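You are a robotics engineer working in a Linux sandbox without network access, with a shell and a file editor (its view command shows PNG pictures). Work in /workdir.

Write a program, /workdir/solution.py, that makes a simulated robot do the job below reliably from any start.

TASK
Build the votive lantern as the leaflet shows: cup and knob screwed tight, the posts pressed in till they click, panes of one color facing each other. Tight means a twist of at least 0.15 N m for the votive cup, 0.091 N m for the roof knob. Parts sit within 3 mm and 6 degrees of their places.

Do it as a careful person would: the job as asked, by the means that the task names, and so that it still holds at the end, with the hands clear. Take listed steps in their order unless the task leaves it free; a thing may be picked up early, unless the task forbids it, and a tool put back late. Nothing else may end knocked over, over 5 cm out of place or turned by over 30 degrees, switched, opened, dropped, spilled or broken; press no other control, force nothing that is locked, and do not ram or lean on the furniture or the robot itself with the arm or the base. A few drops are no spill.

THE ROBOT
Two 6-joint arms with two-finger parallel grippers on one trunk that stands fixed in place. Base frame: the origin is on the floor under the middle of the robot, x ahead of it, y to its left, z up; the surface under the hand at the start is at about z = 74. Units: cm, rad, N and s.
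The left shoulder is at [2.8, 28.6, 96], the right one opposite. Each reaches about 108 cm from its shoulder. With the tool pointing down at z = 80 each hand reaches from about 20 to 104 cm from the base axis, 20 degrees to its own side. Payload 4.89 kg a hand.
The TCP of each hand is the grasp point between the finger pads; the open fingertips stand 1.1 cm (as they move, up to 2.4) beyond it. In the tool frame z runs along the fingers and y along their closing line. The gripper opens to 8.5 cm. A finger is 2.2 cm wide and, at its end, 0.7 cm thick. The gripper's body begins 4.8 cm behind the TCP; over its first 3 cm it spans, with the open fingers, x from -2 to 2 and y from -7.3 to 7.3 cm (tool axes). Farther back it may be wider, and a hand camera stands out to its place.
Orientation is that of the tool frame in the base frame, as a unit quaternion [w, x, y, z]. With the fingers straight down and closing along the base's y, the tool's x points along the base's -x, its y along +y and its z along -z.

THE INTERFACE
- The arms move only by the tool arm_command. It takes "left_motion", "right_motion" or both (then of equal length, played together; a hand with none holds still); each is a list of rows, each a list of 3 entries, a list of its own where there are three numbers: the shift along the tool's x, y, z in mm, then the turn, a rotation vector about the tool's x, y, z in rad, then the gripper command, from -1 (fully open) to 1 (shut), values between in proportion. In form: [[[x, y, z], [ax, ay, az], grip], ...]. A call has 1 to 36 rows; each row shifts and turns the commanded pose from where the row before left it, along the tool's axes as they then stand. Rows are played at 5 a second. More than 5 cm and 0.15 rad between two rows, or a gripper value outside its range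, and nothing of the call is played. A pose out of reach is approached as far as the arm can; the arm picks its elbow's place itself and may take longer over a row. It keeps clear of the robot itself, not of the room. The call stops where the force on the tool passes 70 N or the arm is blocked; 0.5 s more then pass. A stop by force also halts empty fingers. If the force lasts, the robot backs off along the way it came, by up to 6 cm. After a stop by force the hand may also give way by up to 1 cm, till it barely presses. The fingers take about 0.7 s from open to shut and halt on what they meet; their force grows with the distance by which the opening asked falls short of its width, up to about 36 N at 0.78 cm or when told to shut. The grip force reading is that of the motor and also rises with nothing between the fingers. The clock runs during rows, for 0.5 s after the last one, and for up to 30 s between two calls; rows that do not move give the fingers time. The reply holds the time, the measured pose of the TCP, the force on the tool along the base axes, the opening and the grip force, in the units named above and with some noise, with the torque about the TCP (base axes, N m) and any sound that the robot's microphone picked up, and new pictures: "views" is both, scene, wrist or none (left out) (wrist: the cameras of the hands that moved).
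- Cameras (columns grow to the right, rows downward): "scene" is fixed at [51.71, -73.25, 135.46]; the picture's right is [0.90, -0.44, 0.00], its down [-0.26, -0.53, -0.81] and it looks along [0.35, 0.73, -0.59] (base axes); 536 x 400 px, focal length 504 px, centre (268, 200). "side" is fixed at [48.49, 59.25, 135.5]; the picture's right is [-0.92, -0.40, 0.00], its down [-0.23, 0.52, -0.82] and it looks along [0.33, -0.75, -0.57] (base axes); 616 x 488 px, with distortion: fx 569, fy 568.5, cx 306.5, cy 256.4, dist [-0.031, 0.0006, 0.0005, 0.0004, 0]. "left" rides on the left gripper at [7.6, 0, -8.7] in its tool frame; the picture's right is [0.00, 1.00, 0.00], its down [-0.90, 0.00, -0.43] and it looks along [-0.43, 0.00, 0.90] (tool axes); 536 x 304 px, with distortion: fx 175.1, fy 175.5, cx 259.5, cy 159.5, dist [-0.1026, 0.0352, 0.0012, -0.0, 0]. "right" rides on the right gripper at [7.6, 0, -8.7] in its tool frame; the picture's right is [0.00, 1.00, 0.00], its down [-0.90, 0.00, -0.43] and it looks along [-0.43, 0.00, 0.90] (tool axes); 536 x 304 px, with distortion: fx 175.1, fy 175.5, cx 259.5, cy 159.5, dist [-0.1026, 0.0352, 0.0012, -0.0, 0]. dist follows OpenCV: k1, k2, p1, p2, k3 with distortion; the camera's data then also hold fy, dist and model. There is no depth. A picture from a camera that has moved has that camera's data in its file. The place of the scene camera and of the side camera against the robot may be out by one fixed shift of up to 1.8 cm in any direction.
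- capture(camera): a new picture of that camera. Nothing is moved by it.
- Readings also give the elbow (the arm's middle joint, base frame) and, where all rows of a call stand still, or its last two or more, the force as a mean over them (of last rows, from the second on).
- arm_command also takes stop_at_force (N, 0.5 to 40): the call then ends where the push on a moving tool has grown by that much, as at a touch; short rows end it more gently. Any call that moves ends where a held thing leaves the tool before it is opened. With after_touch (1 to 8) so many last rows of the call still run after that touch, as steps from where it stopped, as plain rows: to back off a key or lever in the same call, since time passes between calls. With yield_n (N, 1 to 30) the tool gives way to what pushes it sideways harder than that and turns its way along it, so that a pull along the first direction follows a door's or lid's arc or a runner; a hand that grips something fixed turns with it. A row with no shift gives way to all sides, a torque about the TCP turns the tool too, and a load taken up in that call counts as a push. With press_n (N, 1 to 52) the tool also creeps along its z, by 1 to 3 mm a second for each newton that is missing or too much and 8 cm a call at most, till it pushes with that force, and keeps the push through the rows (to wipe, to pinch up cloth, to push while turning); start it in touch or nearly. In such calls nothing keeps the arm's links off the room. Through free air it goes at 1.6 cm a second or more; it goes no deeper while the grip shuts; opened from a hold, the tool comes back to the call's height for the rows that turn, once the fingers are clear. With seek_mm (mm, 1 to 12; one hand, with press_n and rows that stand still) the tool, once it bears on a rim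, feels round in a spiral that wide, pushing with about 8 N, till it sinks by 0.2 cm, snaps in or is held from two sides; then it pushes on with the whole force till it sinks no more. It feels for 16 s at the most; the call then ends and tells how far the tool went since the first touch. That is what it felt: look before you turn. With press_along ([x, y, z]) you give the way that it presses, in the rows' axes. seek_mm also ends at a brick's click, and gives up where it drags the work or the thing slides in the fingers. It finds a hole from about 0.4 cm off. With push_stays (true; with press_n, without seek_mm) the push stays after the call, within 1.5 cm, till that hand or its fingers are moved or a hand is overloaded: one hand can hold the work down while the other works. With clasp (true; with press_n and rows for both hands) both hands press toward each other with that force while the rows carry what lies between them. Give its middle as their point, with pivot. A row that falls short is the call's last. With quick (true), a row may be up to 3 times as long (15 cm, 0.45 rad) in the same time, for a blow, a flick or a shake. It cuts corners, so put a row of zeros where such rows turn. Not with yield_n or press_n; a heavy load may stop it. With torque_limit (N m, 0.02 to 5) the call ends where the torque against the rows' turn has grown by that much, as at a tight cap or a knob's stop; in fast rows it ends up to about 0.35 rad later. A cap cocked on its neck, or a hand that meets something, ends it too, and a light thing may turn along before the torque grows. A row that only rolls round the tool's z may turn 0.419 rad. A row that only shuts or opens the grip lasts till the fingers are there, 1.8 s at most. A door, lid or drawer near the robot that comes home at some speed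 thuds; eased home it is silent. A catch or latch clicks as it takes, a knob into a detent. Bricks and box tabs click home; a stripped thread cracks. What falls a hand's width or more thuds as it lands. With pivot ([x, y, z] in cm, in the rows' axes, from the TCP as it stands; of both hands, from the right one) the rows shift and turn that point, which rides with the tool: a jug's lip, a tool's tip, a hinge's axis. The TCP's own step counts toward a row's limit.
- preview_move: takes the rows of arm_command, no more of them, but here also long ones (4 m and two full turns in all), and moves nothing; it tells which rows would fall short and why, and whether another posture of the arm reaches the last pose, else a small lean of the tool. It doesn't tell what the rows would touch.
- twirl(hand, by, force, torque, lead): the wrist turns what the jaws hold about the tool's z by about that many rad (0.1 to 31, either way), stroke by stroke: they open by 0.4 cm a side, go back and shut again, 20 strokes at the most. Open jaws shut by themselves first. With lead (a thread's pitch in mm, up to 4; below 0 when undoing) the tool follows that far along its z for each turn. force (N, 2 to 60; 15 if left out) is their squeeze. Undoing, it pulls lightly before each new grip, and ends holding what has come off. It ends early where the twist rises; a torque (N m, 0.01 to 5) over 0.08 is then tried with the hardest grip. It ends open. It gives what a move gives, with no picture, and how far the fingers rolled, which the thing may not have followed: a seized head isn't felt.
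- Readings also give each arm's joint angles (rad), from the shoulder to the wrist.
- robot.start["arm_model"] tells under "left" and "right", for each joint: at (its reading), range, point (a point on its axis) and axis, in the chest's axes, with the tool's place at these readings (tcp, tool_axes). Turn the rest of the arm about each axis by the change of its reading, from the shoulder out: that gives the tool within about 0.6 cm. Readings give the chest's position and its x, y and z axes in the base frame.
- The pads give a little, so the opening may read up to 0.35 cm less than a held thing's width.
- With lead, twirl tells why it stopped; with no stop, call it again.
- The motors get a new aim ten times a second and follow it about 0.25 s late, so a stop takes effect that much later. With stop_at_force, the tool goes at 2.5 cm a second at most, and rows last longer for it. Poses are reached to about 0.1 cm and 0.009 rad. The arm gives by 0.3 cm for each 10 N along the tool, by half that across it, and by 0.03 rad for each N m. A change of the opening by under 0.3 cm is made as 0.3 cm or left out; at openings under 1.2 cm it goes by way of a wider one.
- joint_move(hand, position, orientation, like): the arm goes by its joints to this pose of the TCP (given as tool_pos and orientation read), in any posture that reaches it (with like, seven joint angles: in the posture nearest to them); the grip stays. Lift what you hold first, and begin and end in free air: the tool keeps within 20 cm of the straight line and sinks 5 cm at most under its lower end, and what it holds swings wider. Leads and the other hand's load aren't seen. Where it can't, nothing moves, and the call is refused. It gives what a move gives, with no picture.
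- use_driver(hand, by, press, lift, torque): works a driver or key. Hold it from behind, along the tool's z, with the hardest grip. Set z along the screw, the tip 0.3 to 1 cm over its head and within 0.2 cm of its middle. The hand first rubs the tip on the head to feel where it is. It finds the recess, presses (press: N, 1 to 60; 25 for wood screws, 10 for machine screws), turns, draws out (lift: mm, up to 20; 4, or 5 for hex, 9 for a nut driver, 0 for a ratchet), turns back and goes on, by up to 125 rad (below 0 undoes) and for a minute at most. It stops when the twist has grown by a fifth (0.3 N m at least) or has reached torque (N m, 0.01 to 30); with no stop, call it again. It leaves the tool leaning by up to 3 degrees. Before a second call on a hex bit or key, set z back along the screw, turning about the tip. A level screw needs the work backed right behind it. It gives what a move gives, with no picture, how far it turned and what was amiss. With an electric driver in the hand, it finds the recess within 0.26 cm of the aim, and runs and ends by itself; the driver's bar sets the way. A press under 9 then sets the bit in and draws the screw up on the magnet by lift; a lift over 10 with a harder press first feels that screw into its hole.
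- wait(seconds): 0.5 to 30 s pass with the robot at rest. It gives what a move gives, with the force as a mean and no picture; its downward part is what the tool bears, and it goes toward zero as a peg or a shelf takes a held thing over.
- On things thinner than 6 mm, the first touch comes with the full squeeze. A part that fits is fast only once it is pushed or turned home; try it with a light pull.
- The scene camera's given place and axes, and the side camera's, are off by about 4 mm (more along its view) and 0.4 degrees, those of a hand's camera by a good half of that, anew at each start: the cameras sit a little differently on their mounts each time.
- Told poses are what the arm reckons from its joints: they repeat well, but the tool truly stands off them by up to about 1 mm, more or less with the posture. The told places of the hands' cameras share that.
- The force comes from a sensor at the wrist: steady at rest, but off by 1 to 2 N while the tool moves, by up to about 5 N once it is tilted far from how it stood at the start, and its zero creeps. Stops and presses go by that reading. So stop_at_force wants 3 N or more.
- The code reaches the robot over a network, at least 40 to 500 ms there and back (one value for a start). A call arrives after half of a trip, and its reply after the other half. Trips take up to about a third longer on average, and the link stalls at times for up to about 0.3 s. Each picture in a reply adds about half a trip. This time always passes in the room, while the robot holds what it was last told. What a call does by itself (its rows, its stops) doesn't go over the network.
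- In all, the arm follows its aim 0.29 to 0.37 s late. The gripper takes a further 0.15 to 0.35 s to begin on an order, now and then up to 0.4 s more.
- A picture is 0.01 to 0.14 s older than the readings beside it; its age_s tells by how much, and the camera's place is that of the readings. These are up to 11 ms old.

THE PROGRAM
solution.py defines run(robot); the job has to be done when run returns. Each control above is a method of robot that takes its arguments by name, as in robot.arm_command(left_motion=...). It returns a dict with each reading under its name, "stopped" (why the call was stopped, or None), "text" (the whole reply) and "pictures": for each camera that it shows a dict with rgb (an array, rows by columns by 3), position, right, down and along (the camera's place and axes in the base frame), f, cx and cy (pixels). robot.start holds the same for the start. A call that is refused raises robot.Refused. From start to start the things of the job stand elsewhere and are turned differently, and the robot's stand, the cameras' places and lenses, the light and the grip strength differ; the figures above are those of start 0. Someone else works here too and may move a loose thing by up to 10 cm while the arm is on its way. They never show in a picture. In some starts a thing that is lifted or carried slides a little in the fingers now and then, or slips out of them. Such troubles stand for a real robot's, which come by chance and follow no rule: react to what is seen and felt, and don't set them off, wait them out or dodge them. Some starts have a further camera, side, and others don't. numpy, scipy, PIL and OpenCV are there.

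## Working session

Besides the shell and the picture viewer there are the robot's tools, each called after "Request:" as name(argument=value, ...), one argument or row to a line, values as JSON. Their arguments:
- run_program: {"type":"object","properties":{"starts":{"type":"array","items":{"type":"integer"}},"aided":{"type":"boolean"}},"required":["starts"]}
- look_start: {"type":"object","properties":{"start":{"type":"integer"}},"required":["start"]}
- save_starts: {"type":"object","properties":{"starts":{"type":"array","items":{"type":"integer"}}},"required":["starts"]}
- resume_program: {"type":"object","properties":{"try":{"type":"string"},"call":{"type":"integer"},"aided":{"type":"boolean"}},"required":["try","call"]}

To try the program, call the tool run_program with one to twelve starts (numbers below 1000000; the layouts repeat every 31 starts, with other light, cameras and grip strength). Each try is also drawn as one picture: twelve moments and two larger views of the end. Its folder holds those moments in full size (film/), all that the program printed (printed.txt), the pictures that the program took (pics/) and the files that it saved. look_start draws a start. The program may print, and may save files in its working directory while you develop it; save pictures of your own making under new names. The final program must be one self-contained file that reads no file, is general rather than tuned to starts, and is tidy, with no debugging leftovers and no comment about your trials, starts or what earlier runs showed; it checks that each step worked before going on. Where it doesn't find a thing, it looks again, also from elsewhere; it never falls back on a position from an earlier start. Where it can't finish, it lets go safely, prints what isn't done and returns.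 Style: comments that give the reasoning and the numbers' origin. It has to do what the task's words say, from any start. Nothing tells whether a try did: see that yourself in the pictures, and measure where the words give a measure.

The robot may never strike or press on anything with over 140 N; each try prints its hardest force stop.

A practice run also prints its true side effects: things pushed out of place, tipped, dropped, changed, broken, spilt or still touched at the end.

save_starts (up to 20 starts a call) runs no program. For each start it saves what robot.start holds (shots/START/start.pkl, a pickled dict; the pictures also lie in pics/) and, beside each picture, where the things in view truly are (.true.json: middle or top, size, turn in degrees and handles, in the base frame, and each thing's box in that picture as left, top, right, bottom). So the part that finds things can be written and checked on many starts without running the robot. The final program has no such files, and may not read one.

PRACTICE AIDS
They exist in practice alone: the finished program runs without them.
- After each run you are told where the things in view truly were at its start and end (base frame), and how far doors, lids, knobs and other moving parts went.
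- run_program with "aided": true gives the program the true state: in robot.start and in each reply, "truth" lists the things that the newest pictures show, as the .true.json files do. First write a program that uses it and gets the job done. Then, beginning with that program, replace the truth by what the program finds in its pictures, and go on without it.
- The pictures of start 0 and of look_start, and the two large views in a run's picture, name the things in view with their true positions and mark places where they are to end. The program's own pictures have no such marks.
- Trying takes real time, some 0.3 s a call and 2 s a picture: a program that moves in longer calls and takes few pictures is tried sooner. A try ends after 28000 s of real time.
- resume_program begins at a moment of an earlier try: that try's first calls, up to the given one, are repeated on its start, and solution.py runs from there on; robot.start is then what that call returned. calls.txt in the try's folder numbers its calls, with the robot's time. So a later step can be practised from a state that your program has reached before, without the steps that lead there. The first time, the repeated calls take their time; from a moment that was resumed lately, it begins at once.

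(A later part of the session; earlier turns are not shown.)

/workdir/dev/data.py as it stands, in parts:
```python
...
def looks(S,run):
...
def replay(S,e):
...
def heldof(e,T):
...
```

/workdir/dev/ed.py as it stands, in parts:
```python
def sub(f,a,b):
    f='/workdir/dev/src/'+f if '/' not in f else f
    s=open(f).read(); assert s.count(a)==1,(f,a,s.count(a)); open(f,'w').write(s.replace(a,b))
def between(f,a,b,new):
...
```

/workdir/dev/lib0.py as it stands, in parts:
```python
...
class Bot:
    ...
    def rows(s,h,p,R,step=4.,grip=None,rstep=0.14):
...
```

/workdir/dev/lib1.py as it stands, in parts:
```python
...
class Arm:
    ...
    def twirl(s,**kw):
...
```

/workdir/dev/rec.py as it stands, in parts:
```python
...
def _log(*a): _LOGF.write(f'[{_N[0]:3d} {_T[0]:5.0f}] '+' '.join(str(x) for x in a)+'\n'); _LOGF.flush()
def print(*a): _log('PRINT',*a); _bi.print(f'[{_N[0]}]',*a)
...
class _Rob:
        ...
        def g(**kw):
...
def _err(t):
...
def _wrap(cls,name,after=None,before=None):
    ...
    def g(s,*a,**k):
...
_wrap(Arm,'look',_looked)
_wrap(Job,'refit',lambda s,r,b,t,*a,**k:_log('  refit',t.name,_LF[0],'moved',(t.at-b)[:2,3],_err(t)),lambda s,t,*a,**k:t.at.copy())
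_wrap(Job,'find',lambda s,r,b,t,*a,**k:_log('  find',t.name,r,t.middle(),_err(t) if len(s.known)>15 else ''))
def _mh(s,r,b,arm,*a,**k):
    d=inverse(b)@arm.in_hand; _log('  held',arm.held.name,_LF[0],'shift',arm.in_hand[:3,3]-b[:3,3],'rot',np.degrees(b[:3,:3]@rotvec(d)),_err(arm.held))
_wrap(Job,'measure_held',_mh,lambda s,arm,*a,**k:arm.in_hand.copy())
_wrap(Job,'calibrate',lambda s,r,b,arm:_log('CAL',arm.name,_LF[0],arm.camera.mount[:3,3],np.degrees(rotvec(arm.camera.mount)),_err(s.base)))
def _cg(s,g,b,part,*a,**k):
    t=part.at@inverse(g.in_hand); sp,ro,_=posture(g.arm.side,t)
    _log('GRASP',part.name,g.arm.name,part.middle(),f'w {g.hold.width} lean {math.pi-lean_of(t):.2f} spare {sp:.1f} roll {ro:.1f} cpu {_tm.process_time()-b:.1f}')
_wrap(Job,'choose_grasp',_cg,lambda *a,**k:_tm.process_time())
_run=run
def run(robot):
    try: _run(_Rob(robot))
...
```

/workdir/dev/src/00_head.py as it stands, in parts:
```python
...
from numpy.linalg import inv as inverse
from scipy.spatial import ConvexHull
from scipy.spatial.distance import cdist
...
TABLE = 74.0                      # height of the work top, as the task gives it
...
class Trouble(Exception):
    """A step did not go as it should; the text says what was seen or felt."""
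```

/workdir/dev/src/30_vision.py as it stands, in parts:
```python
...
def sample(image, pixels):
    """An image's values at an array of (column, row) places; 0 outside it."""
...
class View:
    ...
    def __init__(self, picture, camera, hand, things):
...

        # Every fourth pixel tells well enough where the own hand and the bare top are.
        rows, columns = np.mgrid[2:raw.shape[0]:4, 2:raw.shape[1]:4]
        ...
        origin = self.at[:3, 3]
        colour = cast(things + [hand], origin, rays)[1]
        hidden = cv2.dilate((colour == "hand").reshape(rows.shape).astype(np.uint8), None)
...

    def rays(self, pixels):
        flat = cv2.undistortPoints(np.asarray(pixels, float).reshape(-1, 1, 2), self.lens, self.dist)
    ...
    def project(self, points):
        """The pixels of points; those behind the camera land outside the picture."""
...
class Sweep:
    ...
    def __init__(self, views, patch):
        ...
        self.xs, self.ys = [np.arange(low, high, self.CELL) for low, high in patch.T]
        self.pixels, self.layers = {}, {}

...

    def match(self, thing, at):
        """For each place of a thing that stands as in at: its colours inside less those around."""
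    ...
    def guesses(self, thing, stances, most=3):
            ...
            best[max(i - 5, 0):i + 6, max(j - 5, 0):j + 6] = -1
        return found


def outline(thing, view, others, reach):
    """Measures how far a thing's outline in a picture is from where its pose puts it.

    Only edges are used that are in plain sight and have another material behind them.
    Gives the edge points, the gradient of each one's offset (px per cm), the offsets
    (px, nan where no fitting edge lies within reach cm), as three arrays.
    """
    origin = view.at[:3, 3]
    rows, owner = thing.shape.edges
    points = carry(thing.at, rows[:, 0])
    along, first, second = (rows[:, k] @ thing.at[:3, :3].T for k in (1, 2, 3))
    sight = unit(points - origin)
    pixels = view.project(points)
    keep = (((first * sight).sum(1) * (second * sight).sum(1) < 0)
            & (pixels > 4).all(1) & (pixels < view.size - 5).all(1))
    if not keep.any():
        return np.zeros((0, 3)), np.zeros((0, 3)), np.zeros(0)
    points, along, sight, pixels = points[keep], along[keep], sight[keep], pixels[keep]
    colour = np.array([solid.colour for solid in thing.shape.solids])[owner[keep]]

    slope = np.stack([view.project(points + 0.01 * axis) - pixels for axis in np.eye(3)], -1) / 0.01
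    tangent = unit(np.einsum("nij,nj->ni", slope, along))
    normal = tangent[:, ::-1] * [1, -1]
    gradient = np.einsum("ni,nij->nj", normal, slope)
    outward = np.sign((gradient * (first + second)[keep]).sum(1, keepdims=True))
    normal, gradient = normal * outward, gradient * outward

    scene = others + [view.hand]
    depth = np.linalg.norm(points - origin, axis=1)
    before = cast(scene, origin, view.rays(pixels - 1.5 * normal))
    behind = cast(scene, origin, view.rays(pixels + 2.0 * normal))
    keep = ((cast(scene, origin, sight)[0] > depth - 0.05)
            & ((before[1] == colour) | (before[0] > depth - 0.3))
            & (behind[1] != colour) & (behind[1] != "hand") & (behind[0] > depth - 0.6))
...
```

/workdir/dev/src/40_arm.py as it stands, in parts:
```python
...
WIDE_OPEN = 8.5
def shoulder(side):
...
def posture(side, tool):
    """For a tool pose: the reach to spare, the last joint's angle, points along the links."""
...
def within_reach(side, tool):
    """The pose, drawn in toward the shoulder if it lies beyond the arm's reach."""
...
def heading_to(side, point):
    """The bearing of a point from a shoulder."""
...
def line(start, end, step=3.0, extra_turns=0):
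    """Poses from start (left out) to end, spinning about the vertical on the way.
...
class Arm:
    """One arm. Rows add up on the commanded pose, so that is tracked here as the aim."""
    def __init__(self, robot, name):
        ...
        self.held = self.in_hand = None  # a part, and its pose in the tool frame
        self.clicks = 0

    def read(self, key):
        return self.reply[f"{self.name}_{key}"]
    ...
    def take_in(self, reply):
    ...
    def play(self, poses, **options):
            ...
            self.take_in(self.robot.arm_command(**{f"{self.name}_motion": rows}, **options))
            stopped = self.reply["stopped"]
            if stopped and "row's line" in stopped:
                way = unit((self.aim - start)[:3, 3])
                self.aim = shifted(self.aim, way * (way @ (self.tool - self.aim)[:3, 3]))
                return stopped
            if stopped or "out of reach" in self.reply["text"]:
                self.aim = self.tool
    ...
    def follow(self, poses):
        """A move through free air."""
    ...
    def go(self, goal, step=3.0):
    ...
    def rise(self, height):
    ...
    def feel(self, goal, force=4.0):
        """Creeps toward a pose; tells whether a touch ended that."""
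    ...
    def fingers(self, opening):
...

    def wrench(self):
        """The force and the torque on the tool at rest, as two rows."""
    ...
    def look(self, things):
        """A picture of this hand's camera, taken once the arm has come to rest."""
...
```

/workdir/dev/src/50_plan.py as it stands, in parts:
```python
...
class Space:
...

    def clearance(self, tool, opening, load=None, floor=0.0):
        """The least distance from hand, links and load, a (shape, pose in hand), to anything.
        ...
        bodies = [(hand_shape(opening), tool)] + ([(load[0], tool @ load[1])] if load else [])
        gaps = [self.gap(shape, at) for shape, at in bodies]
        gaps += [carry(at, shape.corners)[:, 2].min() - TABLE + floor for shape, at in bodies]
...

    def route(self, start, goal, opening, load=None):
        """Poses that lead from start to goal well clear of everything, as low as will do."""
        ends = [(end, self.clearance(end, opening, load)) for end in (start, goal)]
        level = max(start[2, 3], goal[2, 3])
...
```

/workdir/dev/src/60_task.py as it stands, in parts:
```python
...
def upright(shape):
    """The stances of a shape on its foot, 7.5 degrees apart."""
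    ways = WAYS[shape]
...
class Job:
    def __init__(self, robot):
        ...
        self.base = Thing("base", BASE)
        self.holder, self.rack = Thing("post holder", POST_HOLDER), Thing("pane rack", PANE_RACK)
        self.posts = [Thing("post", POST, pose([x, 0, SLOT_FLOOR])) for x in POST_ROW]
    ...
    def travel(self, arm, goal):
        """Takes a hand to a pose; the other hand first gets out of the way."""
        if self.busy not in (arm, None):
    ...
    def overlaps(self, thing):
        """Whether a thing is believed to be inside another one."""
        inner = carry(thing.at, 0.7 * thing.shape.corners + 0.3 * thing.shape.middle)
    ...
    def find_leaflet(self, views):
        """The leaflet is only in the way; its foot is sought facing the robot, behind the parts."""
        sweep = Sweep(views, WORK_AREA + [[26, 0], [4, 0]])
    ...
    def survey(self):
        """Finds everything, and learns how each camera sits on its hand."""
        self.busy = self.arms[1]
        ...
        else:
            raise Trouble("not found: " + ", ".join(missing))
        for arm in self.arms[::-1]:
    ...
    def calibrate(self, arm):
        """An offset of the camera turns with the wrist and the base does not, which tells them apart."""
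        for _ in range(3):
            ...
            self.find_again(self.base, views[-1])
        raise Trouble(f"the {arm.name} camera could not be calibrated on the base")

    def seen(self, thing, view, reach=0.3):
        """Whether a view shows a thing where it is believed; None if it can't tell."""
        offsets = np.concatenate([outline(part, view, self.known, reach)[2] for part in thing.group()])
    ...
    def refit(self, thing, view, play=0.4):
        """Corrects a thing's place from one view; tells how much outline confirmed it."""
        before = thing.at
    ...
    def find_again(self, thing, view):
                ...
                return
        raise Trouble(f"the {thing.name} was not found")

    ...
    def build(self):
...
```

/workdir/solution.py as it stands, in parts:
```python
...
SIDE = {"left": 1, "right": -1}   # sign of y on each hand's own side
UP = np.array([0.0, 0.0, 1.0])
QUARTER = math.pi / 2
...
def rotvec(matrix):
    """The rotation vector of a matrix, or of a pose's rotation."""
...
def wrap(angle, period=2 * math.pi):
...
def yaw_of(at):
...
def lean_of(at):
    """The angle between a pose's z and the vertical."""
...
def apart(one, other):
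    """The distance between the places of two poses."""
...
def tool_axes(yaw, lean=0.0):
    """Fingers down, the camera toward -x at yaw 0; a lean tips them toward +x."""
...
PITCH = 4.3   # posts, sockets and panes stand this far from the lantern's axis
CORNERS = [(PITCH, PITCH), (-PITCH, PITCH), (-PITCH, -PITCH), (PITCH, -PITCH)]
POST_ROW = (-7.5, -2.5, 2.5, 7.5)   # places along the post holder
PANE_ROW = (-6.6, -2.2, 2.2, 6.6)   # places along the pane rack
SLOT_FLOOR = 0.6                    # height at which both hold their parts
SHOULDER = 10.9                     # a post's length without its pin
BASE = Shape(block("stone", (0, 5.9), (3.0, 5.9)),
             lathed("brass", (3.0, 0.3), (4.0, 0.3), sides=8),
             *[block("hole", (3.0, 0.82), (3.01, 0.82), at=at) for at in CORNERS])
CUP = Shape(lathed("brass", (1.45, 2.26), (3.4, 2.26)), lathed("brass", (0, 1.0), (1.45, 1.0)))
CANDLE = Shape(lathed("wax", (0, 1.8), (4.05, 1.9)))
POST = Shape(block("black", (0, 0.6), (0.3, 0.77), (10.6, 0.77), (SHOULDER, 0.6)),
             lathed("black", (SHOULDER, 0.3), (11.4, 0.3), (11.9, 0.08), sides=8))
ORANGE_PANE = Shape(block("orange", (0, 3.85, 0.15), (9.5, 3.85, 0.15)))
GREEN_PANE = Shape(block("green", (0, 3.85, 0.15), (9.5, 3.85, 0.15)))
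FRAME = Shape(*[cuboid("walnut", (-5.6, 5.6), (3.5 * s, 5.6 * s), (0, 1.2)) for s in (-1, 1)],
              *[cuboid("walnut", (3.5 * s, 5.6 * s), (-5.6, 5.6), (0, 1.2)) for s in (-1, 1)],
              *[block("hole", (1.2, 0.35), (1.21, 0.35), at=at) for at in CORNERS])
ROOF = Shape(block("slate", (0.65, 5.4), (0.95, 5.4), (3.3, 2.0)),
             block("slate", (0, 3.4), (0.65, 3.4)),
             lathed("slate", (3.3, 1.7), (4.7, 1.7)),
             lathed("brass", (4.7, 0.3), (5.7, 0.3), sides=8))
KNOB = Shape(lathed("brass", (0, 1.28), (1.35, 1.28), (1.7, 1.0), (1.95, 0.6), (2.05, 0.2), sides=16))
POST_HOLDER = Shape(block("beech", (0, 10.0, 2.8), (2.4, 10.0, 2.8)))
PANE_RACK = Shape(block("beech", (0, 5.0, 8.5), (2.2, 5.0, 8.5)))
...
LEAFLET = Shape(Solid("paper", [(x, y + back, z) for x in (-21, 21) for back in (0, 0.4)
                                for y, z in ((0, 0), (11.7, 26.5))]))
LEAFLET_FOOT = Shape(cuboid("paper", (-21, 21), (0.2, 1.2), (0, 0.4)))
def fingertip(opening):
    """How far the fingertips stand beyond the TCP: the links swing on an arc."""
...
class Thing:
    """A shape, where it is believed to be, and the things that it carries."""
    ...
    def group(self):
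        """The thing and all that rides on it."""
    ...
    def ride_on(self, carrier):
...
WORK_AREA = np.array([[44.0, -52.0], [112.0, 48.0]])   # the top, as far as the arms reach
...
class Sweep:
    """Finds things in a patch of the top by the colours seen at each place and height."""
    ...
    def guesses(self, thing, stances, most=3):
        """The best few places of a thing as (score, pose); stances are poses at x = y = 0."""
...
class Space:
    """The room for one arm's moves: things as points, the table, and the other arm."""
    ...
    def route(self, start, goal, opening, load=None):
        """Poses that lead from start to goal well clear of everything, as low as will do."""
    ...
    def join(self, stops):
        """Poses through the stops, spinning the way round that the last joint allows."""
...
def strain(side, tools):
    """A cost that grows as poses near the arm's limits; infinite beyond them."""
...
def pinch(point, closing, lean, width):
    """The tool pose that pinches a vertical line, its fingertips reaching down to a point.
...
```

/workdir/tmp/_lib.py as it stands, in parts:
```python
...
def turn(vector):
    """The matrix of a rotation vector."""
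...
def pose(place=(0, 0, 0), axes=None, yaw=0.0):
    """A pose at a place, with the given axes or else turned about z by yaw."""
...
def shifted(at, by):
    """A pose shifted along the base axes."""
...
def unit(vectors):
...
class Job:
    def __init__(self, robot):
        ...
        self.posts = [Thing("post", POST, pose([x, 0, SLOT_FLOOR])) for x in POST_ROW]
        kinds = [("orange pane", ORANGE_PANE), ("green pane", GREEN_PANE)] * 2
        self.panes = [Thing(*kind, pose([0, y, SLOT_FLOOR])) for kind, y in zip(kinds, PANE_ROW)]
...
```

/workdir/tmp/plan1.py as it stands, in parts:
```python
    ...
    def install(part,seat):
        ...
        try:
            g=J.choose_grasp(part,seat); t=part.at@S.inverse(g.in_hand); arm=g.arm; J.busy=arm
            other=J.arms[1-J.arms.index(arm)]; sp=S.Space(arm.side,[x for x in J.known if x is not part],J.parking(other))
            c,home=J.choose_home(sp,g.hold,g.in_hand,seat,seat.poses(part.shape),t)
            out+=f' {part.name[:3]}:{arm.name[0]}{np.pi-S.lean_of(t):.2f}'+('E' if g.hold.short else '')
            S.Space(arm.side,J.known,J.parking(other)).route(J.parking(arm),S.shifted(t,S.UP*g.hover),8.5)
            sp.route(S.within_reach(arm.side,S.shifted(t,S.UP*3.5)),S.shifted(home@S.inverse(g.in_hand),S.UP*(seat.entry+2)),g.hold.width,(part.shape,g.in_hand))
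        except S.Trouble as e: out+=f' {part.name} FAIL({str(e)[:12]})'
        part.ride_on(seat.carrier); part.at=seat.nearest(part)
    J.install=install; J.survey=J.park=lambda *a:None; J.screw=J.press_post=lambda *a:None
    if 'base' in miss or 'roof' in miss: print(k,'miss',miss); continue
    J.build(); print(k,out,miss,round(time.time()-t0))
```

Request:
resume_program(
  try="015_start4",
  call=191,
  aided=true,
)

```text
start 4: the program ran to its end; ended at 532 s after 13 calls; force stops 0; side effects: ln post is still touched; picture: runs/016_start4/film.png
truly, at the start (base frame, cm): lantern base middle [76.2, 5.4, 76.0], turned -80.0 degrees; votive candle middle [59.9, 8.1, 76.1], turned 138.0 degrees; orange glass pane middle [80.2, -18.7, 79.3], turned -109.0 degrees; green glass pane middle [84.4, -20.1, 79.3], turned -109.0 degrees; orange glass pane middle [88.5, -21.6, 79.3], turned -109.0 degrees; green glass pane middle [92.7, -23.0, 79.3], turned -109.0 degrees; lantern top frame middle [93.0, 13.5, 74.6], turned -100.0 degrees; lantern roof middle [92.3, -5.1, 76.8], turned 8.0 degrees; votive cup middle [63.8, -5.1, 75.7], turned 97.0 degrees; lantern post middle [68.7, 25.6, 80.5], turned 10.0 degrees; lantern post middle [73.6, 26.5, 80.5], turned 10.0 degrees; lantern post middle [78.6, 27.3, 80.5], turned 10.0 degrees; lantern post middle [83.5, 28.2, 80.5], turned 10.0 degrees; roof knob middle [98.5, 34.0, 75.0], turned 28.0 degrees; lantern post holder middle [76.1, 26.9, 75.2], turned 10.0 degrees
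truly, at the end (base frame, cm): lantern base middle [76.3, 5.3, 76.0], turned -80.0 degrees; votive candle middle [76.2, 5.3, 80.8], turned 133.0 degrees; orange glass pane middle [80.2, -18.7, 79.3], turned -109.0 degrees; green glass pane middle [84.4, -20.1, 79.3], turned -109.0 degrees; orange glass pane middle [88.5, -21.6, 79.3], turned -109.0 degrees; green glass pane middle [92.7, -23.0, 79.3], turned -109.0 degrees; lantern top frame middle [93.0, 13.5, 74.6], turned -100.0 degrees; lantern roof middle [92.3, -5.1, 76.8], turned 8.0 degrees; votive cup middle [76.3, 5.3, 78.7], turned 104.0 degrees; lantern post middle [81.3, 1.8, 81.8], turned 10.0 degrees; lantern post middle [79.7, 10.3, 81.8], turned 10.0 degrees; lantern post middle [72.8, 0.3, 81.8], turned 10.0 degrees; lantern post middle [79.0, 20.7, 85.3], turned 10.0 degrees; roof knob middle [98.5, 34.0, 75.0], turned 28.0 degrees; lantern post holder middle [76.1, 26.9, 75.2], turned 10.0 degrees; lantern leaflet middle [113.0, 6.9, 87.3], turned -90.0 degrees
[83.52, 28.22, 87.64] [-0.3, -0.3, -1.2] [0.03, -0.04, 0.03] 1.6 [('n post', [83.5, 28.2, 80.8], 1), ('holder', [76.1, 26.9, 75.2], 0)]
[83.51, 28.2, 89.09] [0.1, -0.5, -1.0] [0.06, 0.01, 0.02] 1.6 [('n post', [83.5, 28.2, 82.3], 1), ('holder', [76.1, 26.9, 75.2], 0)]
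[83.54, 28.21, 90.66] [-0.2, -0.1, -1.2] [0.01, -0.03, 0.01] 1.6 [('n post', [83.5, 28.2, 83.8], 1), ('holder', [76.1, 26.9, 75.2], 0)]
[83.53, 28.2, 92.15] [-0.2, -0.1, -0.7] [0.0, -0.04, 0.02] 1.6 [('n post', [83.5, 28.2, 85.3], 1), ('holder', [76.1, 26.9, 75.2], 0)]
[82.07, 25.72, 92.08] [-0.2, 0.1, -1.0] [-0.04, -0.03, 0.04] 1.6 [('n post', [82.0, 25.7, 85.3], 1), ('holder', [76.1, 26.9, 75.2], 0)]
[80.54, 23.21, 92.16] [0.4, 0.1, -0.6] [-0.03, 0.07, 0.01] 1.6 [('n post', [80.5, 23.3, 85.3], 1), ('holder', [76.1, 26.9, 75.2], 0)]
[79.03, 20.68, 92.11] [-0.5, 0.1, -0.8] [-0.06, -0.05, 0.03] 1.6 [('n post', [79.0, 20.7, 85.3], 1), ('holder', [76.1, 26.9, 75.2], 0)]
```

```bash
cd /workdir && cat > tmp/h1.py <<'EOF'
import sys; sys.path.insert(0,'dev'); from data import *
import collections
S=lib(); np.set_printoptions(precision=2,suppress=True,linewidth=200)
NAME={'candle':'votive candle','orange pane':'orange glass pane','green pane':'green glass pane','frame':'lantern top frame','roof':'lantern roof','cup':'votive cup','post':'lantern post','knob':'roof knob'}
R=collections.defaultdict(list)
for run in sys.argv[1:]:
    for n,e in looks(S,run).items():
        if not e['held']: continue
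        v,T=replay(S,e); p=heldof(e,T); c=[x for x in e['truth'] if x['name']==NAME[p.name]]
        if not c: continue
        x=min(c,key=lambda x:np.linalg.norm(x['centre']-p.middle()))
        if x['tilt']>5: continue
        b=p.at.copy(); e0=p.middle()[2]-x['centre'][2]
        y=e['tool'][:3,1]; ax=S.unit(np.cross(y,S.UP)); axes=np.array([ax,y,np.cross(ax,y)]).T
        for d in ((0,1,2.5) if p.shape.high[2]>9 else (0,0.5,1.0)):
            p.move(S.shifted(b,S.UP*d))
            sh,tr=S.fit(p,[v],T,(0.05,0.03,1.0,0.004,0.004,0.004),axes=axes,reaches=(1.5,0.8,0.4,0.2,0.15))
            R[p.name[-4:],d].append((p.middle()[2]-x['centre'][2],((p.at-b)[:3,3]@axes)[0],sh,e0,n))
for k in sorted(R):
    a=np.array(R[k]); print(k,len(a),'z err pct',np.percentile(a[:,0],[0,10,50,90,100]),'x',np.percentile(a[:,1],[0,50,100]),'share',np.percentile(a[:,2],[0,50]),'z0',np.median(a[:,3]).round(2))
EOF
export OMP_NUM_THREADS=1; python3 tmp/h1.py 015_start{0,4,5,7,12,23} 012_start3 012_start4
```

```text
('cup', 0) 16 z err pct [-0.08 -0.01  0.11  0.27  0.29] x [-0.02 -0.    0.03] share [0.24 0.64] z0 -0.02
('cup', 0.5) 16 z err pct [-0.08 -0.01  0.11  0.29  0.36] x [-0.02 -0.    0.03] share [0.34 0.64] z0 -0.02
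('cup', 1.0) 16 z err pct [-0.07 -0.01  0.12  0.28  0.32] x [-0.02 -0.01  0.03] share [0.21 0.67] z0 -0.02
('knob', 0) 10 z err pct [0.04 0.08 0.09 0.14 0.29] x [-0.01  0.    0.  ] share [0.55 0.93] z0 0.02
('knob', 0.5) 10 z err pct [0.04 0.08 0.1  0.14 0.3 ] x [-0.01 -0.    0.  ] share [0.55 0.93] z0 0.02
('knob', 1.0) 10 z err pct [0.05 0.09 0.1  0.15 0.31] x [-0.01 -0.    0.  ] share [0.55 0.93] z0 0.02
('ndle', 0) 24 z err pct [-0.07 -0.04  0.05  0.12  0.16] x [-0.03 -0.01  0.  ] share [0.61 0.82] z0 -0.09
('ndle', 0.5) 24 z err pct [-0.06 -0.03  0.05  0.13  0.16] x [-0.03 -0.01  0.  ] share [0.61 0.82] z0 -0.09
('ndle', 1.0) 24 z err pct [-0.06 -0.03  0.05  0.13  0.16] x [-0.03 -0.01  0.  ] share [0.61 0.82] z0 -0.09
('pane', 0) 63 z err pct [-0.86 -0.11  0.03  0.18  0.42] x [-0.02  0.    0.04] share [0.25 0.71] z0 0.06
('pane', 1) 63 z err pct [-0.17 -0.06  0.08  0.43  0.96] x [-0.02 -0.    0.04] share [0.25 0.71] z0 0.06
('pane', 2.5) 63 z err pct [-0.04  0.86  2.47  2.79  3.15] x [-0.02 -0.    0.04] share [0.16 0.79] z0 0.06
('post', 0) 65 z err pct [-1.42 -1.21 -0.01  0.15  0.4 ] x [-0.01  0.    0.01] share [0.74 0.91] z0 0.05
('post', 1) 65 z err pct [-1.2  -0.12  0.06  0.7   1.81] x [-0.01  0.    0.01] share [0.69 0.91] z0 0.05
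('post', 2.5) 65 z err pct [-1.39 -0.12  0.07  0.76  2.69] x [-0.01 -0.    0.01] share [0.69 0.91] z0 0.05
('rame', 0) 18 z err pct [-0.    0.    0.05  0.09  0.12] x [-0.1   0.    0.09] share [0.73 0.84] z0 0.04
('rame', 0.5) 18 z err pct [-0.    0.    0.05  0.09  0.12] x [-0.1   0.    0.09] share [0.73 0.84] z0 0.04
('rame', 1.0) 18 z err pct [-0.    0.    0.06  0.09  0.12] x [-0.1   0.    0.09] share [0.73 0.84] z0 0.04
('roof', 0) 18 z err pct [-0.04  0.05  0.13  0.2   0.23] x [-0.06  0.02  0.08] share [0.81 0.89] z0 0.1
('roof', 0.5) 18 z err pct [-0.04  0.05  0.13  0.21  0.24] x [-0.06  0.02  0.08] share [0.77 0.88] z0 0.1
('roof', 1.0) 18 z err pct [-0.04  0.06  0.13  0.2   0.24] x [-0.06  0.02  0.07] share [0.8  0.88] z0 0.1
```

```bash
cd /workdir && python3 - <<'EOF'
import sys; sys.path.insert(0,'dev'); from ed import *
H,V,A,P,T='00_head.py','30_vision.py','40_arm.py','50_plan.py','60_task.py'
sub(H,'from scipy.spatial import ConvexHull','from scipy.ndimage import map_coordinates\nfrom scipy.spatial import ConvexHull')
sub(V,'''        # Every fourth pixel tells well enough where the own hand and the bare top are.''','''        # Every fourth pixel tells well enough where the hand, the known things and the bare top are.''')
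between(V,'        colour = cast(things + [hand], origin, rays)[1]','        spots = ','''        depth, colour = cast(things + [hand], origin, rays)
        self.expected = colour.reshape(rows.shape)
        self.depth = cv2.resize(np.minimum(depth, 999).reshape(rows.shape).astype(np.float32),
                                tuple(self.size), interpolation=cv2.INTER_NEAREST)
''')
sub(V,'''    def rays(self, pixels):''','''    def telling(self, colour):
        """1 where a material would be news: not on the hand, nor on a known thing made of it."""
        taken = cv2.dilate(np.isin(self.expected, ("hand", colour)).astype(np.uint8), None)
        return 1 - cv2.resize(taken, tuple(self.size)).astype(np.float32)

    def rays(self, pixels):''')
between(V,'        self.pixels, self.layers = {}, {}','    def match(','''        self.layers, self.masks = {}, {}

    def layer(self, colour, height):
        """Likeness to a material over the patch at one height, averaged over the views."""
        if colour not in self.masks:
            self.masks[colour] = [view.telling(colour) for view in self.views]
        if (colour, height) not in self.layers:
            points = np.stack(np.meshgrid(self.xs, self.ys, height, indexing="ij"), -1)[:, :, 0]
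            total = weight = 0
            for view, mask in zip(self.views, self.masks[colour]):
                pixels = view.project(points.reshape(-1, 3)).reshape(len(self.xs), -1, 2)
                in_sight = np.linalg.norm(points - view.at[:3, 3], axis=2) < sample(view.depth, pixels) + 1
                seen = sample(mask, pixels) * in_sight
                total, weight = total + seen * sample(view.look(colour), pixels), weight + seen
            self.layers[colour, height] = total / np.maximum(weight, min(2, len(self.views)))
        return self.layers[colour, height]

''')
sub(V,'''        return found


def outline''','''        return found

    def tumbled(self, shape, most=2):
        """The best few poses of a shape that may lie in any way, as (score, pose).

        Random poses are scored by the colour inside less that around, and the best are
        varied ever more finely.
        """
        volume = np.stack([self.layer(shape.colour, TABLE + k * self.CELL) for k in range(40)], -1) ** 2
        corner = np.array([self.xs[0], self.ys[0], TABLE])
        cells = np.indices(volume.shape).reshape(3, -1).T * self.CELL + corner
        random = np.random.default_rng(0)
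        points = random.uniform(shape.low - 1.5, shape.high + 1.5, (4000, 3))
        gap = shape.distance(points)
        points = np.vstack([points[gap < 0][:60], points[(gap > 0.7) & (gap < 1.5)][:60]]) - shape.middle
        weights = np.repeat([1 / 60, -0.5 / 60], 60)
        found = []
        for _ in range(most):
            chance = volume.ravel().astype(float) ** 2 + 1e-12
            places = cells[random.choice(len(cells), 4000, p=chance / chance.sum())]
            turns = Rotation.from_quat(random.normal(size=(4000, 4))).as_matrix()
            for spread in np.geomspace(1, 0.08, 16):
                spots = (places[:, None] + points @ turns.transpose(0, 2, 1) - corner) / self.CELL
                scores = weights @ map_coordinates(volume, spots.T, order=1)
                best = np.argsort(-scores)[:100]
                winner = scores[best[0]], pose(places[best[0]], turns[best[0]]) @ pose(-shape.middle)
                parents = np.repeat(best, 12)
                change = random.normal(size=(1200, 6)) * spread * (np.arange(1200) % 12 > 0)[:, None]
                places, turns = places[parents] + 0.7 * change[:, :3], turn(0.3 * change[:, 3:]) @ turns[parents]
            found.append(winner)
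            near = np.linalg.norm(cells - carry(winner[1], shape.middle), axis=1) < shape.radius + 1
            volume[near.reshape(volume.shape)] = 0
        return found


def outline''')

# ---- arm
sub(A,'''            stopped = self.reply["stopped"]
''','''            stopped = self.reply["stopped"]
            if self.held and ("left the tool" in (stopped or "")
                              or self.read("opening") < self.asked + 0.12):
                self.aim, self.held, part = self.tool, None, self.held
                raise Trouble(f"the {part.name} slipped out of the {self.name} hand")
''')

# ---- plan: loads
between(P,'    def clearance(','        gaps = [self.gap','''    def clearance(self, tool, opening, loads=(), floor=0.0):
        """The least distance from hand, links and loads, each (shape, pose in hand), to anything.

        Fingertips work close over the table, so floor cm are added to the distance from it.
        """
        links = posture(self.side, tool)[2]
        bodies = [(hand_shape(opening), tool)] + [(shape, tool @ at) for shape, at in loads]
''')
s=open('dev/src/'+P).read().replace('opening, load=None)','opening, loads=())').replace('opening, load)','opening, loads)'); open('dev/src/'+P,'w').write(s)
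EOF
sed -n '/^LEANS/,/^class Job/p' dev/src/60_task.py | head -5
```

```text
LEANS = (0, 0.15, -0.15, 0.3, -0.3, 0.45, -0.45, 0.6, -0.6, 0.75, -0.75, 0.9, -0.9)

# In how many ways a thing looks the same when turned about its z; 0 for round ones.
WAYS = {BASE: 4, CUP: 0, CANDLE: 0, POST: 4, ORANGE_PANE: 2, GREEN_PANE: 2, FRAME: 4, ROOF: 4,
        KNOB: 0, POST_HOLDER: 2, PANE_RACK: 1}
```

```bash
cd /workdir && rm dev/src/60_task.py && cat > dev/src/60_scene.py <<'EOF'
# ------------------------------------------------------------ the workplace

# In how many ways a thing looks the same when turned about its z; 0 for round ones.
WAYS = {BASE: 4, CUP: 0, CANDLE: 0, POST: 4, ORANGE_PANE: 2, GREEN_PANE: 2, FRAME: 4, ROOF: 4,
        KNOB: 0, POST_HOLDER: 2, PANE_RACK: 1}
STANDS = (BASE, POST_HOLDER, PANE_RACK)   # these are never lifted, so they stay upright
PANES = (ORANGE_PANE, GREEN_PANE)
WIDE_PARTS = (FRAME, ROOF)
# How far a long part can slide down between the pads before it is lost.
SLACK = {POST: 4.5, ORANGE_PANE: 2.5, GREEN_PANE: 2.5}
# Places for pictures of the whole top, from over the tallest parts: x, y on the own side, lean.
OVERVIEW = [(62, 30, 0), (82, 30, 0), (80, 6, 0.2), (60, 5, 0)]
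SECOND_OVERVIEW = [(50, 20, 0), (72, 44, 0), (82, 18, 0.4), (70, -8, 0)]
OVERVIEW_HEIGHT = 101.0


def upright(shape):
    """The stances of a shape on its foot, 7.5 degrees apart."""
    ways = WAYS[shape]
    return [pose(UP * TABLE, yaw=k * math.pi / 24) for k in range(48 // ways if ways else 1)]


def lying(shape, heading):
    """The stance of a shape on its side, its upper end pointing along a heading."""
    return pose(UP * (TABLE + shape.high[1]), turn(UP * (heading + QUARTER)) @ turn([QUARTER, 0, 0]))


def flipped(shape, at):
    """A pose turned end for end about the shape's middle."""
    return at @ pose(shape.middle, turn([math.pi, 0, 0])) @ pose(-shape.middle)


def patch_round(point, half):
    return np.array([point[:2] - half, point[:2] + half])


class Workplace:
    """The two arms and the things on the top: moving among them, and finding them."""

    def __init__(self, robot):
        self.robot = robot
        self.arms = [Arm(robot, name) for name in SIDE]
        self.base = Thing("base", BASE)
        self.holder, self.rack = Thing("post holder", POST_HOLDER), Thing("pane rack", PANE_RACK)
        self.posts = [Thing("post", POST, pose([x, 0, SLOT_FLOOR])) for x in POST_ROW]
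        kinds = [("orange pane", ORANGE_PANE), ("green pane", GREEN_PANE)] * 2
        self.panes = [Thing(*kind, pose([0, y, SLOT_FLOOR])) for kind, y in zip(kinds, PANE_ROW)]
        for post, pane in zip(self.posts, self.panes):
            post.ride_on(self.holder)
            pane.ride_on(self.rack)
        self.cup, self.candle = Thing("cup", CUP), Thing("candle", CANDLE)
        self.frame, self.roof = Thing("frame", FRAME), Thing("roof", ROOF)
        self.knob, self.leaflet = Thing("knob", KNOB), Thing("leaflet", LEAFLET)
        self.known = []     # the things that have been found
        self.busy = None    # the arm that is not parked

    # ---- moving about

    def other(self, arm):
        return self.arms[1 - self.arms.index(arm)]

    @staticmethod
    def parking(arm):
        return pose([42, 50 * arm.side, 104], tool_axes(0))

    def space(self, arm, ignored=None):
        """The room that an arm has once the other one is parked."""
        things = [thing for thing in self.known if thing not in (arm.held, ignored)]
        return Space(arm.side, things, self.parking(self.other(arm)))

    @staticmethod
    def loads(arm):
        """The held part as it sits in the hand, and as it would after a slide."""
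        if not arm.held:
            return []
        shape = arm.held.shape
        return [(shape, arm.in_hand @ pose(-UP * slide)) for slide in {0, SLACK.get(shape, 0)}]

    def travel(self, arm, goal):
        """Takes a hand to a pose; the other hand first gets out of the way."""
        if self.busy not in (arm, None):
            self.park(self.busy)
        self.busy = arm
        arm.follow(self.space(arm).route(arm.aim, goal, arm.opening, self.loads(arm)))

    def park(self, arm):
        self.travel(arm, self.parking(arm))
        self.busy = None

    def view_from(self, arm, at, sought=()):
        self.travel(arm, within_reach(arm.side, at))
        return arm.look([thing for thing in self.known if thing not in sought])

    def overview(self, places, sought=()):
        """Pictures of the whole top, by the hand that holds a part or else by both."""
        arms = [arm for arm in self.arms if arm.held] or sorted(
            self.arms, key=lambda arm: arm is not self.busy)
        views = []
        for arm in arms:
            if not arm.held:
                arm.fingers(WIDE_OPEN)
            for x, y, lean in places:
                at = pose([x, y * arm.side, OVERVIEW_HEIGHT], tool_axes(0, lean))
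                views.append(self.view_from(arm, at, sought))
        return views

    def views_round(self, point, height, sought=(), arm=None):
        """Three pictures of a place from different sides, from that height or the lowest free one."""
        arm = arm or min(self.arms, key=lambda arm: np.linalg.norm(point - shoulder(arm.side))
                         - 8 * (arm is self.busy) - 99 * bool(arm.held))
        if not arm.held:
            arm.fingers(WIDE_OPEN)
        space, views = self.space(arm), []
        for yaw in heading_to(arm.side, point) + np.array([-1.5, 0, 1.5]):
            at = within_reach(arm.side, pose([*point[:2], height], tool_axes(yaw)))
            while space.clearance(at, arm.opening, self.loads(arm)) < 2 and at[2, 3] < 112:
                at = within_reach(arm.side, shifted(at, UP * 2))
            views.append(self.view_from(arm, at, sought))
        return views

    # ---- finding things

    def survey(self):
        """Finds everything, and learns how each camera sits on its hand."""
        self.busy = self.arms[1]
        self.park(self.arms[1])
        loose = [self.base, self.rack, self.holder, self.roof, self.frame,
                 self.candle, self.cup, self.knob]
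        views = []
        for places in (OVERVIEW, SECOND_OVERVIEW):
            views += self.overview(places)
            sweep = Sweep(views, WORK_AREA)
            missing = [thing.name for thing in loose
                       if thing not in self.known and not self.find(thing, sweep)]
            self.find_leaflet(views)
            if not missing:
                break
        else:
            raise Trouble("not found: " + ", ".join(missing))
        for arm in self.arms[::-1]:
            self.calibrate(arm)

    def overlaps(self, thing):
        """Whether a thing is believed to be inside another one."""
        inner = carry(thing.at, 0.7 * thing.shape.corners + 0.3 * thing.shape.middle)
        return any(other.shape.distance(carry(inverse(other.at), inner)).min() < -0.25
                   for other in self.known if other not in thing.group())

    def find(self, thing, sweep):
        """Looks for an upright thing in a sweep; tells whether it was found, and then places it."""
        before, best, best_merit = thing.at, None, 0.12
        for score, at in sweep.guesses(thing, upright(thing.shape)):
            thing.move(at)
            if score > 0.15 and not self.overlaps(thing):
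                share, tried = fit(thing, sweep.views, self.known,
                                   (1, 1, 0, 0, 0, 0.1 * bool(WAYS[thing.shape])))
                if share > 0.3 and tried >= 15 and score * share > best_merit:
                    best, best_merit = thing.at, score * share
        thing.move(before if best is None else best)
        if best is not None and thing not in self.known:
            self.known += thing.group()
        return best is not None

    def find_leaflet(self, views):
        """The leaflet is only in the way; its foot is sought facing the robot, behind the parts."""
        sweep = Sweep(views, WORK_AREA + [[26, 0], [4, 0]])
        stances = [pose(UP * TABLE, yaw=yaw) for yaw in np.arange(-2.7, -0.4, 0.087)]
        fits = []
        for _, at in sweep.guesses(Thing("foot", LEAFLET_FOOT), stances, most=6):
            self.leaflet.move(at)
            share, _ = fit(self.leaflet, views, self.known, (5, 2, 0, 0, 0, 0.1), reaches=(4, 4, 2, 1))
            fits.append((share, self.leaflet.at))
        share, self.leaflet.at = max(fits, key=lambda pair: pair[0])
        if share > 0.3 and self.leaflet not in self.known:
            self.known.append(self.leaflet)

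    def calibrate(self, arm):
        """An offset of the camera turns with the wrist and the base does not, which tells them apart."""
        for _ in range(3):
            views = self.views_round(self.base.middle(), TABLE + 17.5, arm=arm)
            # The task puts the mount's error at about 2 mm and 0.2 degrees.
            fit(self.base, views, self.known, (1, 1, 0, 0, 0, 0.1), reaches=(1, 0.5, 0.3, 0.2, 0.15),
                mount=(0.2, 0.2, 0.15, 0.004, 0.004, 0.004))
            if all(self.seen(self.base, view) for view in views):
                return
            arm.camera.mount = np.eye(4)
            self.find_again(self.base)
        raise Trouble(f"the {arm.name} camera could not be calibrated on the base")

    def seen(self, thing, view):
        """Whether a view shows a thing where it is believed; None if it can't tell."""
        offsets = np.concatenate([outline(part, view, self.known, 0.3)[2] for part in thing.group()])
        return None if len(offsets) < 15 else bool(np.mean(~np.isnan(offsets)) > 0.4)

    def refit(self, thing, view, play=0.4):
        """Corrects a thing's place from one view; tells how much outline confirmed it."""
        before = thing.at
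        turning = 0.1 * play * (WAYS[thing.shape] > 0 or lean_of(before) > 0.2)
        share, tried = fit(thing, [view], self.known, (play, play, 0, 0, 0, turning),
                           reaches=(0.7, 0.4, 0.2, 0.15))
        if share > 0.35 and tried >= 15:
            return share * tried
        thing.move(before)
        return 0

    def find_again(self, thing):
        """Looks for a thing that is not where it was: round that place, then all over the top."""
        print(f"Looking for the {thing.name}.")
        sought, reach = thing.group(), thing.shape.radius
        for places in (None, OVERVIEW, SECOND_OVERVIEW):
            if places:
                sweep = Sweep(self.overview(places, sought), WORK_AREA)
            else:
                # A thing is moved by 10 cm at most, and mostly falls no farther off.
                sweep = Sweep(self.views_round(thing.middle(), OVERVIEW_HEIGHT, sought),
                              patch_round(thing.middle(), 13 + reach))
            if thing.shape in STANDS:
                if self.find(thing, sweep):
                    return
                continue
            for score, at in sweep.tumbled(thing.shape):
                if score > 0.08:
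                    before, thing.at = thing.at, at
                    point = thing.middle()
                    views = self.views_round(point, point[2] + 6 + reach, sought)
                    thing.at = before
                    if self.find_fallen(thing, Sweep(views, patch_round(point, 4 + reach))):
                        return
        raise Trouble(f"the {thing.name} was not found")

    def find_fallen(self, part, sweep):
        """Makes out how a part lies in a small sweep; tells whether it did, and then places it.

        The rough pose is tried as it is and beside the ways in which such a part comes to
        rest; those, and its place so far, count for more.
        """
        shape, before = part.shape, part.at
        rough = sweep.tumbled(shape, most=1)[0][1]
        middle = carry(rough, shape.middle)
        stances = [pose(UP * TABLE, yaw=math.atan2(rough[1, 0], rough[0, 0]))]
        if not WAYS[shape]:
            stances.append(flipped(shape, stances[0]))
        if shape not in WIDE_PARTS:
            heading = math.atan2(rough[1, 2], rough[0, 2])
            count = 2 if shape in SLACK else 12
            stances += [lying(shape, heading + 2 * math.pi * k / count) for k in range(count)]
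        free = (0.5, 0.5, 0.5, 0.15, 0.15, 0.15)
        trials = [(before, (0.1, 0.1, 0, 0, 0, 0.01), 1.3),
                  (rough, free, 1.0), (flipped(shape, rough), free, 1.0)]
        for stance in stances:
            shift = middle - carry(stance, shape.middle)
            raised = shift[2] > 1.0   # it lies on another thing
            trials.append((shifted(stance, shift * [1, 1, raised]),
                           (0.5, 0.5, 0.5 * raised, 0, 0, 0.15), 1.15))
        best, best_merit = None, 10
        for at, play, weight in trials:
            part.at = at
            share, tried = fit(part, sweep.views, self.known, play)
            merit = weight * tried * (1.5 * share - 0.5)   # found edges less half of the missed
            if merit > best_merit and not self.overlaps(part):
                best, best_merit = part.at, merit
        part.at = before if best is None else best
        if best is None:
            return False
        # Panes and frame look the same end for end: the upper end is the higher or nearer one.
        if shape in (*PANES, FRAME) and best[:3, 2] @ [-1, 0, 3] < 0:
            part.at = flipped(shape, best)
        part.ride_on(None)
        return True


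EOF
cat > dev/src/70_handle.py <<'EOF'
# ------------------------------------------------------ picking and placing

# A way to pinch a part: the point between the pads and the closing lines (both in the
# part's frame), how far under that point the fingertips reach, the width between the
# pads, the opening asked, how far short of its seat the part must be let go, and a cost.
Hold = collections.namedtuple("Hold", "centre closings sink width asked short cost", defaults=(0, 0, 0))
ANY_WAY = np.array([[math.cos(k * math.pi / 12), math.sin(k * math.pi / 12), 0] for k in range(24)])
ALONG_X, ALONG_Y, SQUARELY = ANY_WAY[::12], ANY_WAY[6::12], ANY_WAY[::6]
PANE_HOLDS = [Hold((0, 0, 8.5), ALONG_Y, 1.5, 0.3),
              # By its edges, a pane is reached farther off, but the fingers meet the posts.
              Hold((0, 0, 9.0), ALONG_X, 0.8, 7.6, asked=7.3, short=2.8, cost=5)]
HOLDS = {
    CUP: [Hold((0, 0, 2.4), ANY_WAY, 1.4, 4.5)],
    CANDLE: [Hold((0, 0, 3.3), ANY_WAY, 1.1, 3.8, asked=3.45)],   # wax gets half the squeeze
    POST: [Hold((0, 0, 8.5), SQUARELY, 1.4, 1.6)],
    ORANGE_PANE: PANE_HOLDS,
    GREEN_PANE: PANE_HOLDS,
    FRAME: [Hold(4.55 * way + 0.6 * UP, [way, -way], 0.4, 2.1) for way in SQUARELY],
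    ROOF: [Hold((0, 0, 4.2), ANY_WAY, 0.75, 3.4)],
    KNOB: [Hold((0, 0, 1.4), ANY_WAY, 1.15, 2.55)]}
LEANS = (0, 0.15, -0.15, 0.3, -0.3, 0.45, -0.45, 0.6, -0.6, 0.75, -0.75, 0.9, -0.9)

# hover is the height over the grasp at which the fingers are clear of the part.
Grasp = collections.namedtuple("Grasp", "arm hold in_hand hover seat")


class Seat:
    """A place for a part: a pose on a carrier, or on the table if that is None.

    entry is the height over it of the face on which the part lands if it misses, and
    rest the height at which it lies before it is screwed or pressed home. rim tells
    that a part that is off the middle catches with its outer edge.
    """

    def __init__(self, shape, carrier, local, entry=1.0, rest=0.0, rim=False):
        self.shape, self.carrier, self.local = shape, carrier, local
        self.entry, self.rest, self.rim = entry, rest, rim
        self.over = entry + SLACK.get(shape, 0) + 1.5   # here even a part that slid hangs free
        self.tolerance = min(0.5, 0.6 * (entry - rest))

    @property
    def at(self):
        return self.carrier.at @ self.local if self.carrier else self.local

    def poses(self):
        """All the poses in which a part is at home there."""
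        ways = WAYS[self.shape] or len(ANY_WAY)
        return [self.at @ pose(yaw=2 * math.pi * k / ways) for k in range(ways)]

    def nearest(self, part):
        """The pose at home that is most like the part's present one."""
        yaw, ways = yaw_of(inverse(self.at) @ part.at), WAYS[self.shape]
        return self.at @ pose(yaw=yaw - wrap(yaw, 2 * math.pi / ways) if ways else yaw)

    def holds(self, part):
        """Whether a part is believed to lie here."""
        error = inverse(shifted(self.nearest(part), UP * self.rest)) @ part.at
        return np.linalg.norm(error[:3, 3]) < 0.45 and np.linalg.norm(rotvec(error)) < 0.12

    def take(self, part):
        part.at = shifted(self.nearest(part), UP * self.rest)
        part.ride_on(self.carrier)


class Handler(Workplace):
    """Moves one part at a time to its seat, and makes good what goes wrong on the way."""

    # ---- choosing a grasp

    def choose_grasp(self, part, seat):
        """The hand and hold that reach both a part and a seat most easily, or None."""
        heights = carry(part.at, part.shape.corners)[:, 2]
        options = []
        for arm, hold, lean in itertools.product(self.arms, HOLDS[part.shape], LEANS):
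            point = carry(part.at, hold.centre)
            point[2] = max(point[2] - hold.sink, heights.min() + min(0.2, np.ptp(heights) / 8))
            hover = heights.max() - point[2] + 2.5
            for closing in hold.closings @ part.at[:3, :3].T:
                if abs(closing[2]) > 0.45:
                    continue
                tool = pinch(point, closing, lean, hold.width)
                lift = max(hover, 3.5 + SLACK.get(part.shape, 0))
                cost = strain(arm.side, [tool, shifted(tool, UP * lift)])
                if cost < math.inf:
                    cost += hold.cost + 0.3 * (arm is not self.busy) + 10 * abs(closing[2])
                    cost += 0.02 * max(-arm.side * point[1], 0)   # reaching across the other arm
                    options.append((cost, Grasp(arm, hold, inverse(tool) @ part.at, hover, seat), tool))
        spaces = {arm: self.space(arm, part) for arm in self.arms}
        own = Space(1, [part], self.parking(self.arms[1]))
        best, least = None, math.inf
        for cost, grasp, tool in sorted(options, key=lambda option: option[0]):
            if cost > least - 0.3:
                break
            cost += self.pick_cost(spaces[grasp.arm], own, tool, grasp)
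            if cost < least:
                cost += self.choose_home(spaces[grasp.arm], grasp, grasp.in_hand, tool)[0]
            if cost < least:
                best, least = grasp, cost
        return best

    @staticmethod
    def pick_cost(space, own, tool, grasp):
        """The cost of a tool pose at a part, by the room on the way down to it."""
        opening = min(grasp.hold.width + 2.0, WIDE_OPEN)
        way = [shifted(tool, UP * height) for height in np.linspace(0, grasp.hover, 4)]
        gap = min([space.clearance(at, opening, floor=0.6) for at in way]
                  + [space.clearance(shifted(way[-1], UP * k), WIDE_OPEN) - 0.5 for k in (0, 4, 8)])
        if gap < 0.25 or min(own.gap(hand_shape(opening), at) for at in way) < 0.1:
            return math.inf
        return 2 * max(1.2 - gap, 0)

    @staticmethod
    def choose_home(space, grasp, in_hand, start):
        """The cheapest of a seat's poses for a part held in this way, as (cost, pose)."""
        options = []
        for home in grasp.seat.poses():
            goal = home @ inverse(in_hand)
            cost = strain(space.side, [shifted(goal, UP * k) for k in (grasp.hold.short, grasp.seat.over)])
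            options.append((cost + 0.1 * np.linalg.norm(rotvec(inverse(start) @ goal)), goal, home))
        best, opening = (math.inf, None), min(grasp.hold.width + 1.2, WIDE_OPEN)
        for cost, goal, home in sorted(options, key=lambda option: option[0]):
            if cost >= best[0]:
                break
            # The fingers need room to open there.
            gap = min(space.clearance(shifted(goal, UP * (grasp.hold.short + k)), opening, floor=0.3)
                      for k in (0, 1.5, 3))
            cost += math.inf if gap < 0.08 else 2 * max(0.8 - gap, 0)
            if cost < best[0]:
                best = (cost, home)
        return best

    def spare_seat(self, part):
        """A free place near the robot, where a part that lies awkwardly is easy to take again."""
        points = self.space(self.arms[0], part).points[:, :2]
        spots = np.array(list(itertools.product(range(56, 72, 3), range(-39, 40, 3))), float)
        merit = (np.minimum(cdist(spots, points).min(axis=1), 14)
                 - 0.05 * np.linalg.norm(spots - part.middle()[:2], axis=1))
        stands = part.shape in WIDE_PARTS or (part.shape not in SLACK and lean_of(part.at) < 0.5)
        stance = pose(UP * TABLE) if stands else lying(part.shape, math.pi)
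        shift = spots[merit.argmax()] - carry(stance, part.shape.middle)[:2]
        return Seat(part.shape, None, shifted(stance, [*shift, 0]))

    # ---- picking

    def approach(self, part, seat):
        """Brings a hand over a part and makes sure of its place; gives the grasp."""
        for _ in range(6):
            grasp = self.choose_grasp(part, seat) or self.choose_grasp(part, self.spare_seat(part))
            if grasp is None:
                raise Trouble(f"no hand can take the {part.name} as it lies")
            planned, whole = part.at, part.carrier or part
            grasp.arm.fingers(WIDE_OPEN)
            view = self.view_from(grasp.arm, shifted(planned @ inverse(grasp.in_hand), UP * grasp.hover))
            if not self.refit(whole, view):
                self.find_again(whole)
            elif not self.refit(part, view, play=0.15):
                self.find_again(part)
            elif apart(planned, part.at) < 1.0:
                return grasp
        raise Trouble(f"the {part.name} could not be made out from close by")

    def pick(self, part, grasp):
        """Takes a part in the fingers and lifts it clear."""
        arm, hold = grasp.arm, grasp.hold
        tool = part.at @ inverse(grasp.in_hand)
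        arm.fingers(min(hold.width + 2.0, WIDE_OPEN))
        arm.go(shifted(tool, UP * grasp.hover))
        flat = carry(part.at, part.shape.corners)[:, 2].max() < TABLE + 0.6
        touched = arm.feel(shifted(tool, -UP * 0.8 * flat), force=5)
        if touched and apart(arm.tool, tool) > 0.6:
            raise Trouble(f"the fingers met something over the {part.name}")
        if touched:
            # The tips grow longer as they shut, and are to end just at the top.
            arm.go(shifted(arm.aim, UP * 0.5 * (fingertip(hold.width) - fingertip(arm.opening))))
        arm.fingers(hold.asked)
        if not hold.asked + 0.12 < arm.read("opening") or abs(arm.opening - hold.width) > 0.45:
            raise Trouble(f"the fingers closed to {arm.opening} cm on the {part.name}")
        arm.held, arm.in_hand = part, grasp.in_hand
        part.ride_on(None)
        arm.rise(3.5 + SLACK.get(part.shape, 0))

    # ---- placing

    def measure_held(self, arm, view, loose):
        """Corrects the pose of the held part, which can slide down between the pads.

        The camera sees a long part nearly end on, so its slide is left to touch, and a
        small shift of the others is put down to the picture's errors. With loose, a
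        slide to the side and a swing are allowed for as well, and any shift counts.
        """
        part, before = arm.held, arm.held.at
        if part.shape in SLACK and not loose:
            return
        closing = arm.tool[:3, 1]
        level = unit(np.cross(closing, UP))
        play = (0.3 if loose else 0.05, 0.04, 0.15 if part.shape in SLACK else 1.0,
                0.004, 0.03 if loose else 0.004,
                0.05 if part.shape is ROOF else 0.004)   # its round boss can turn between the pads
        share, tried = fit(part, [view], self.known, play, reaches=(1.5, 0.8, 0.4, 0.2, 0.15),
                           axes=np.array([level, closing, np.cross(level, closing)]).T)
        if share > 0.3 and tried >= 10 and (loose or apart(before, part.at) > 0.35):
            arm.in_hand = inverse(arm.tool) @ part.at
        part.at = arm.tool @ arm.in_hand

    def line_up(self, grasp, loose):
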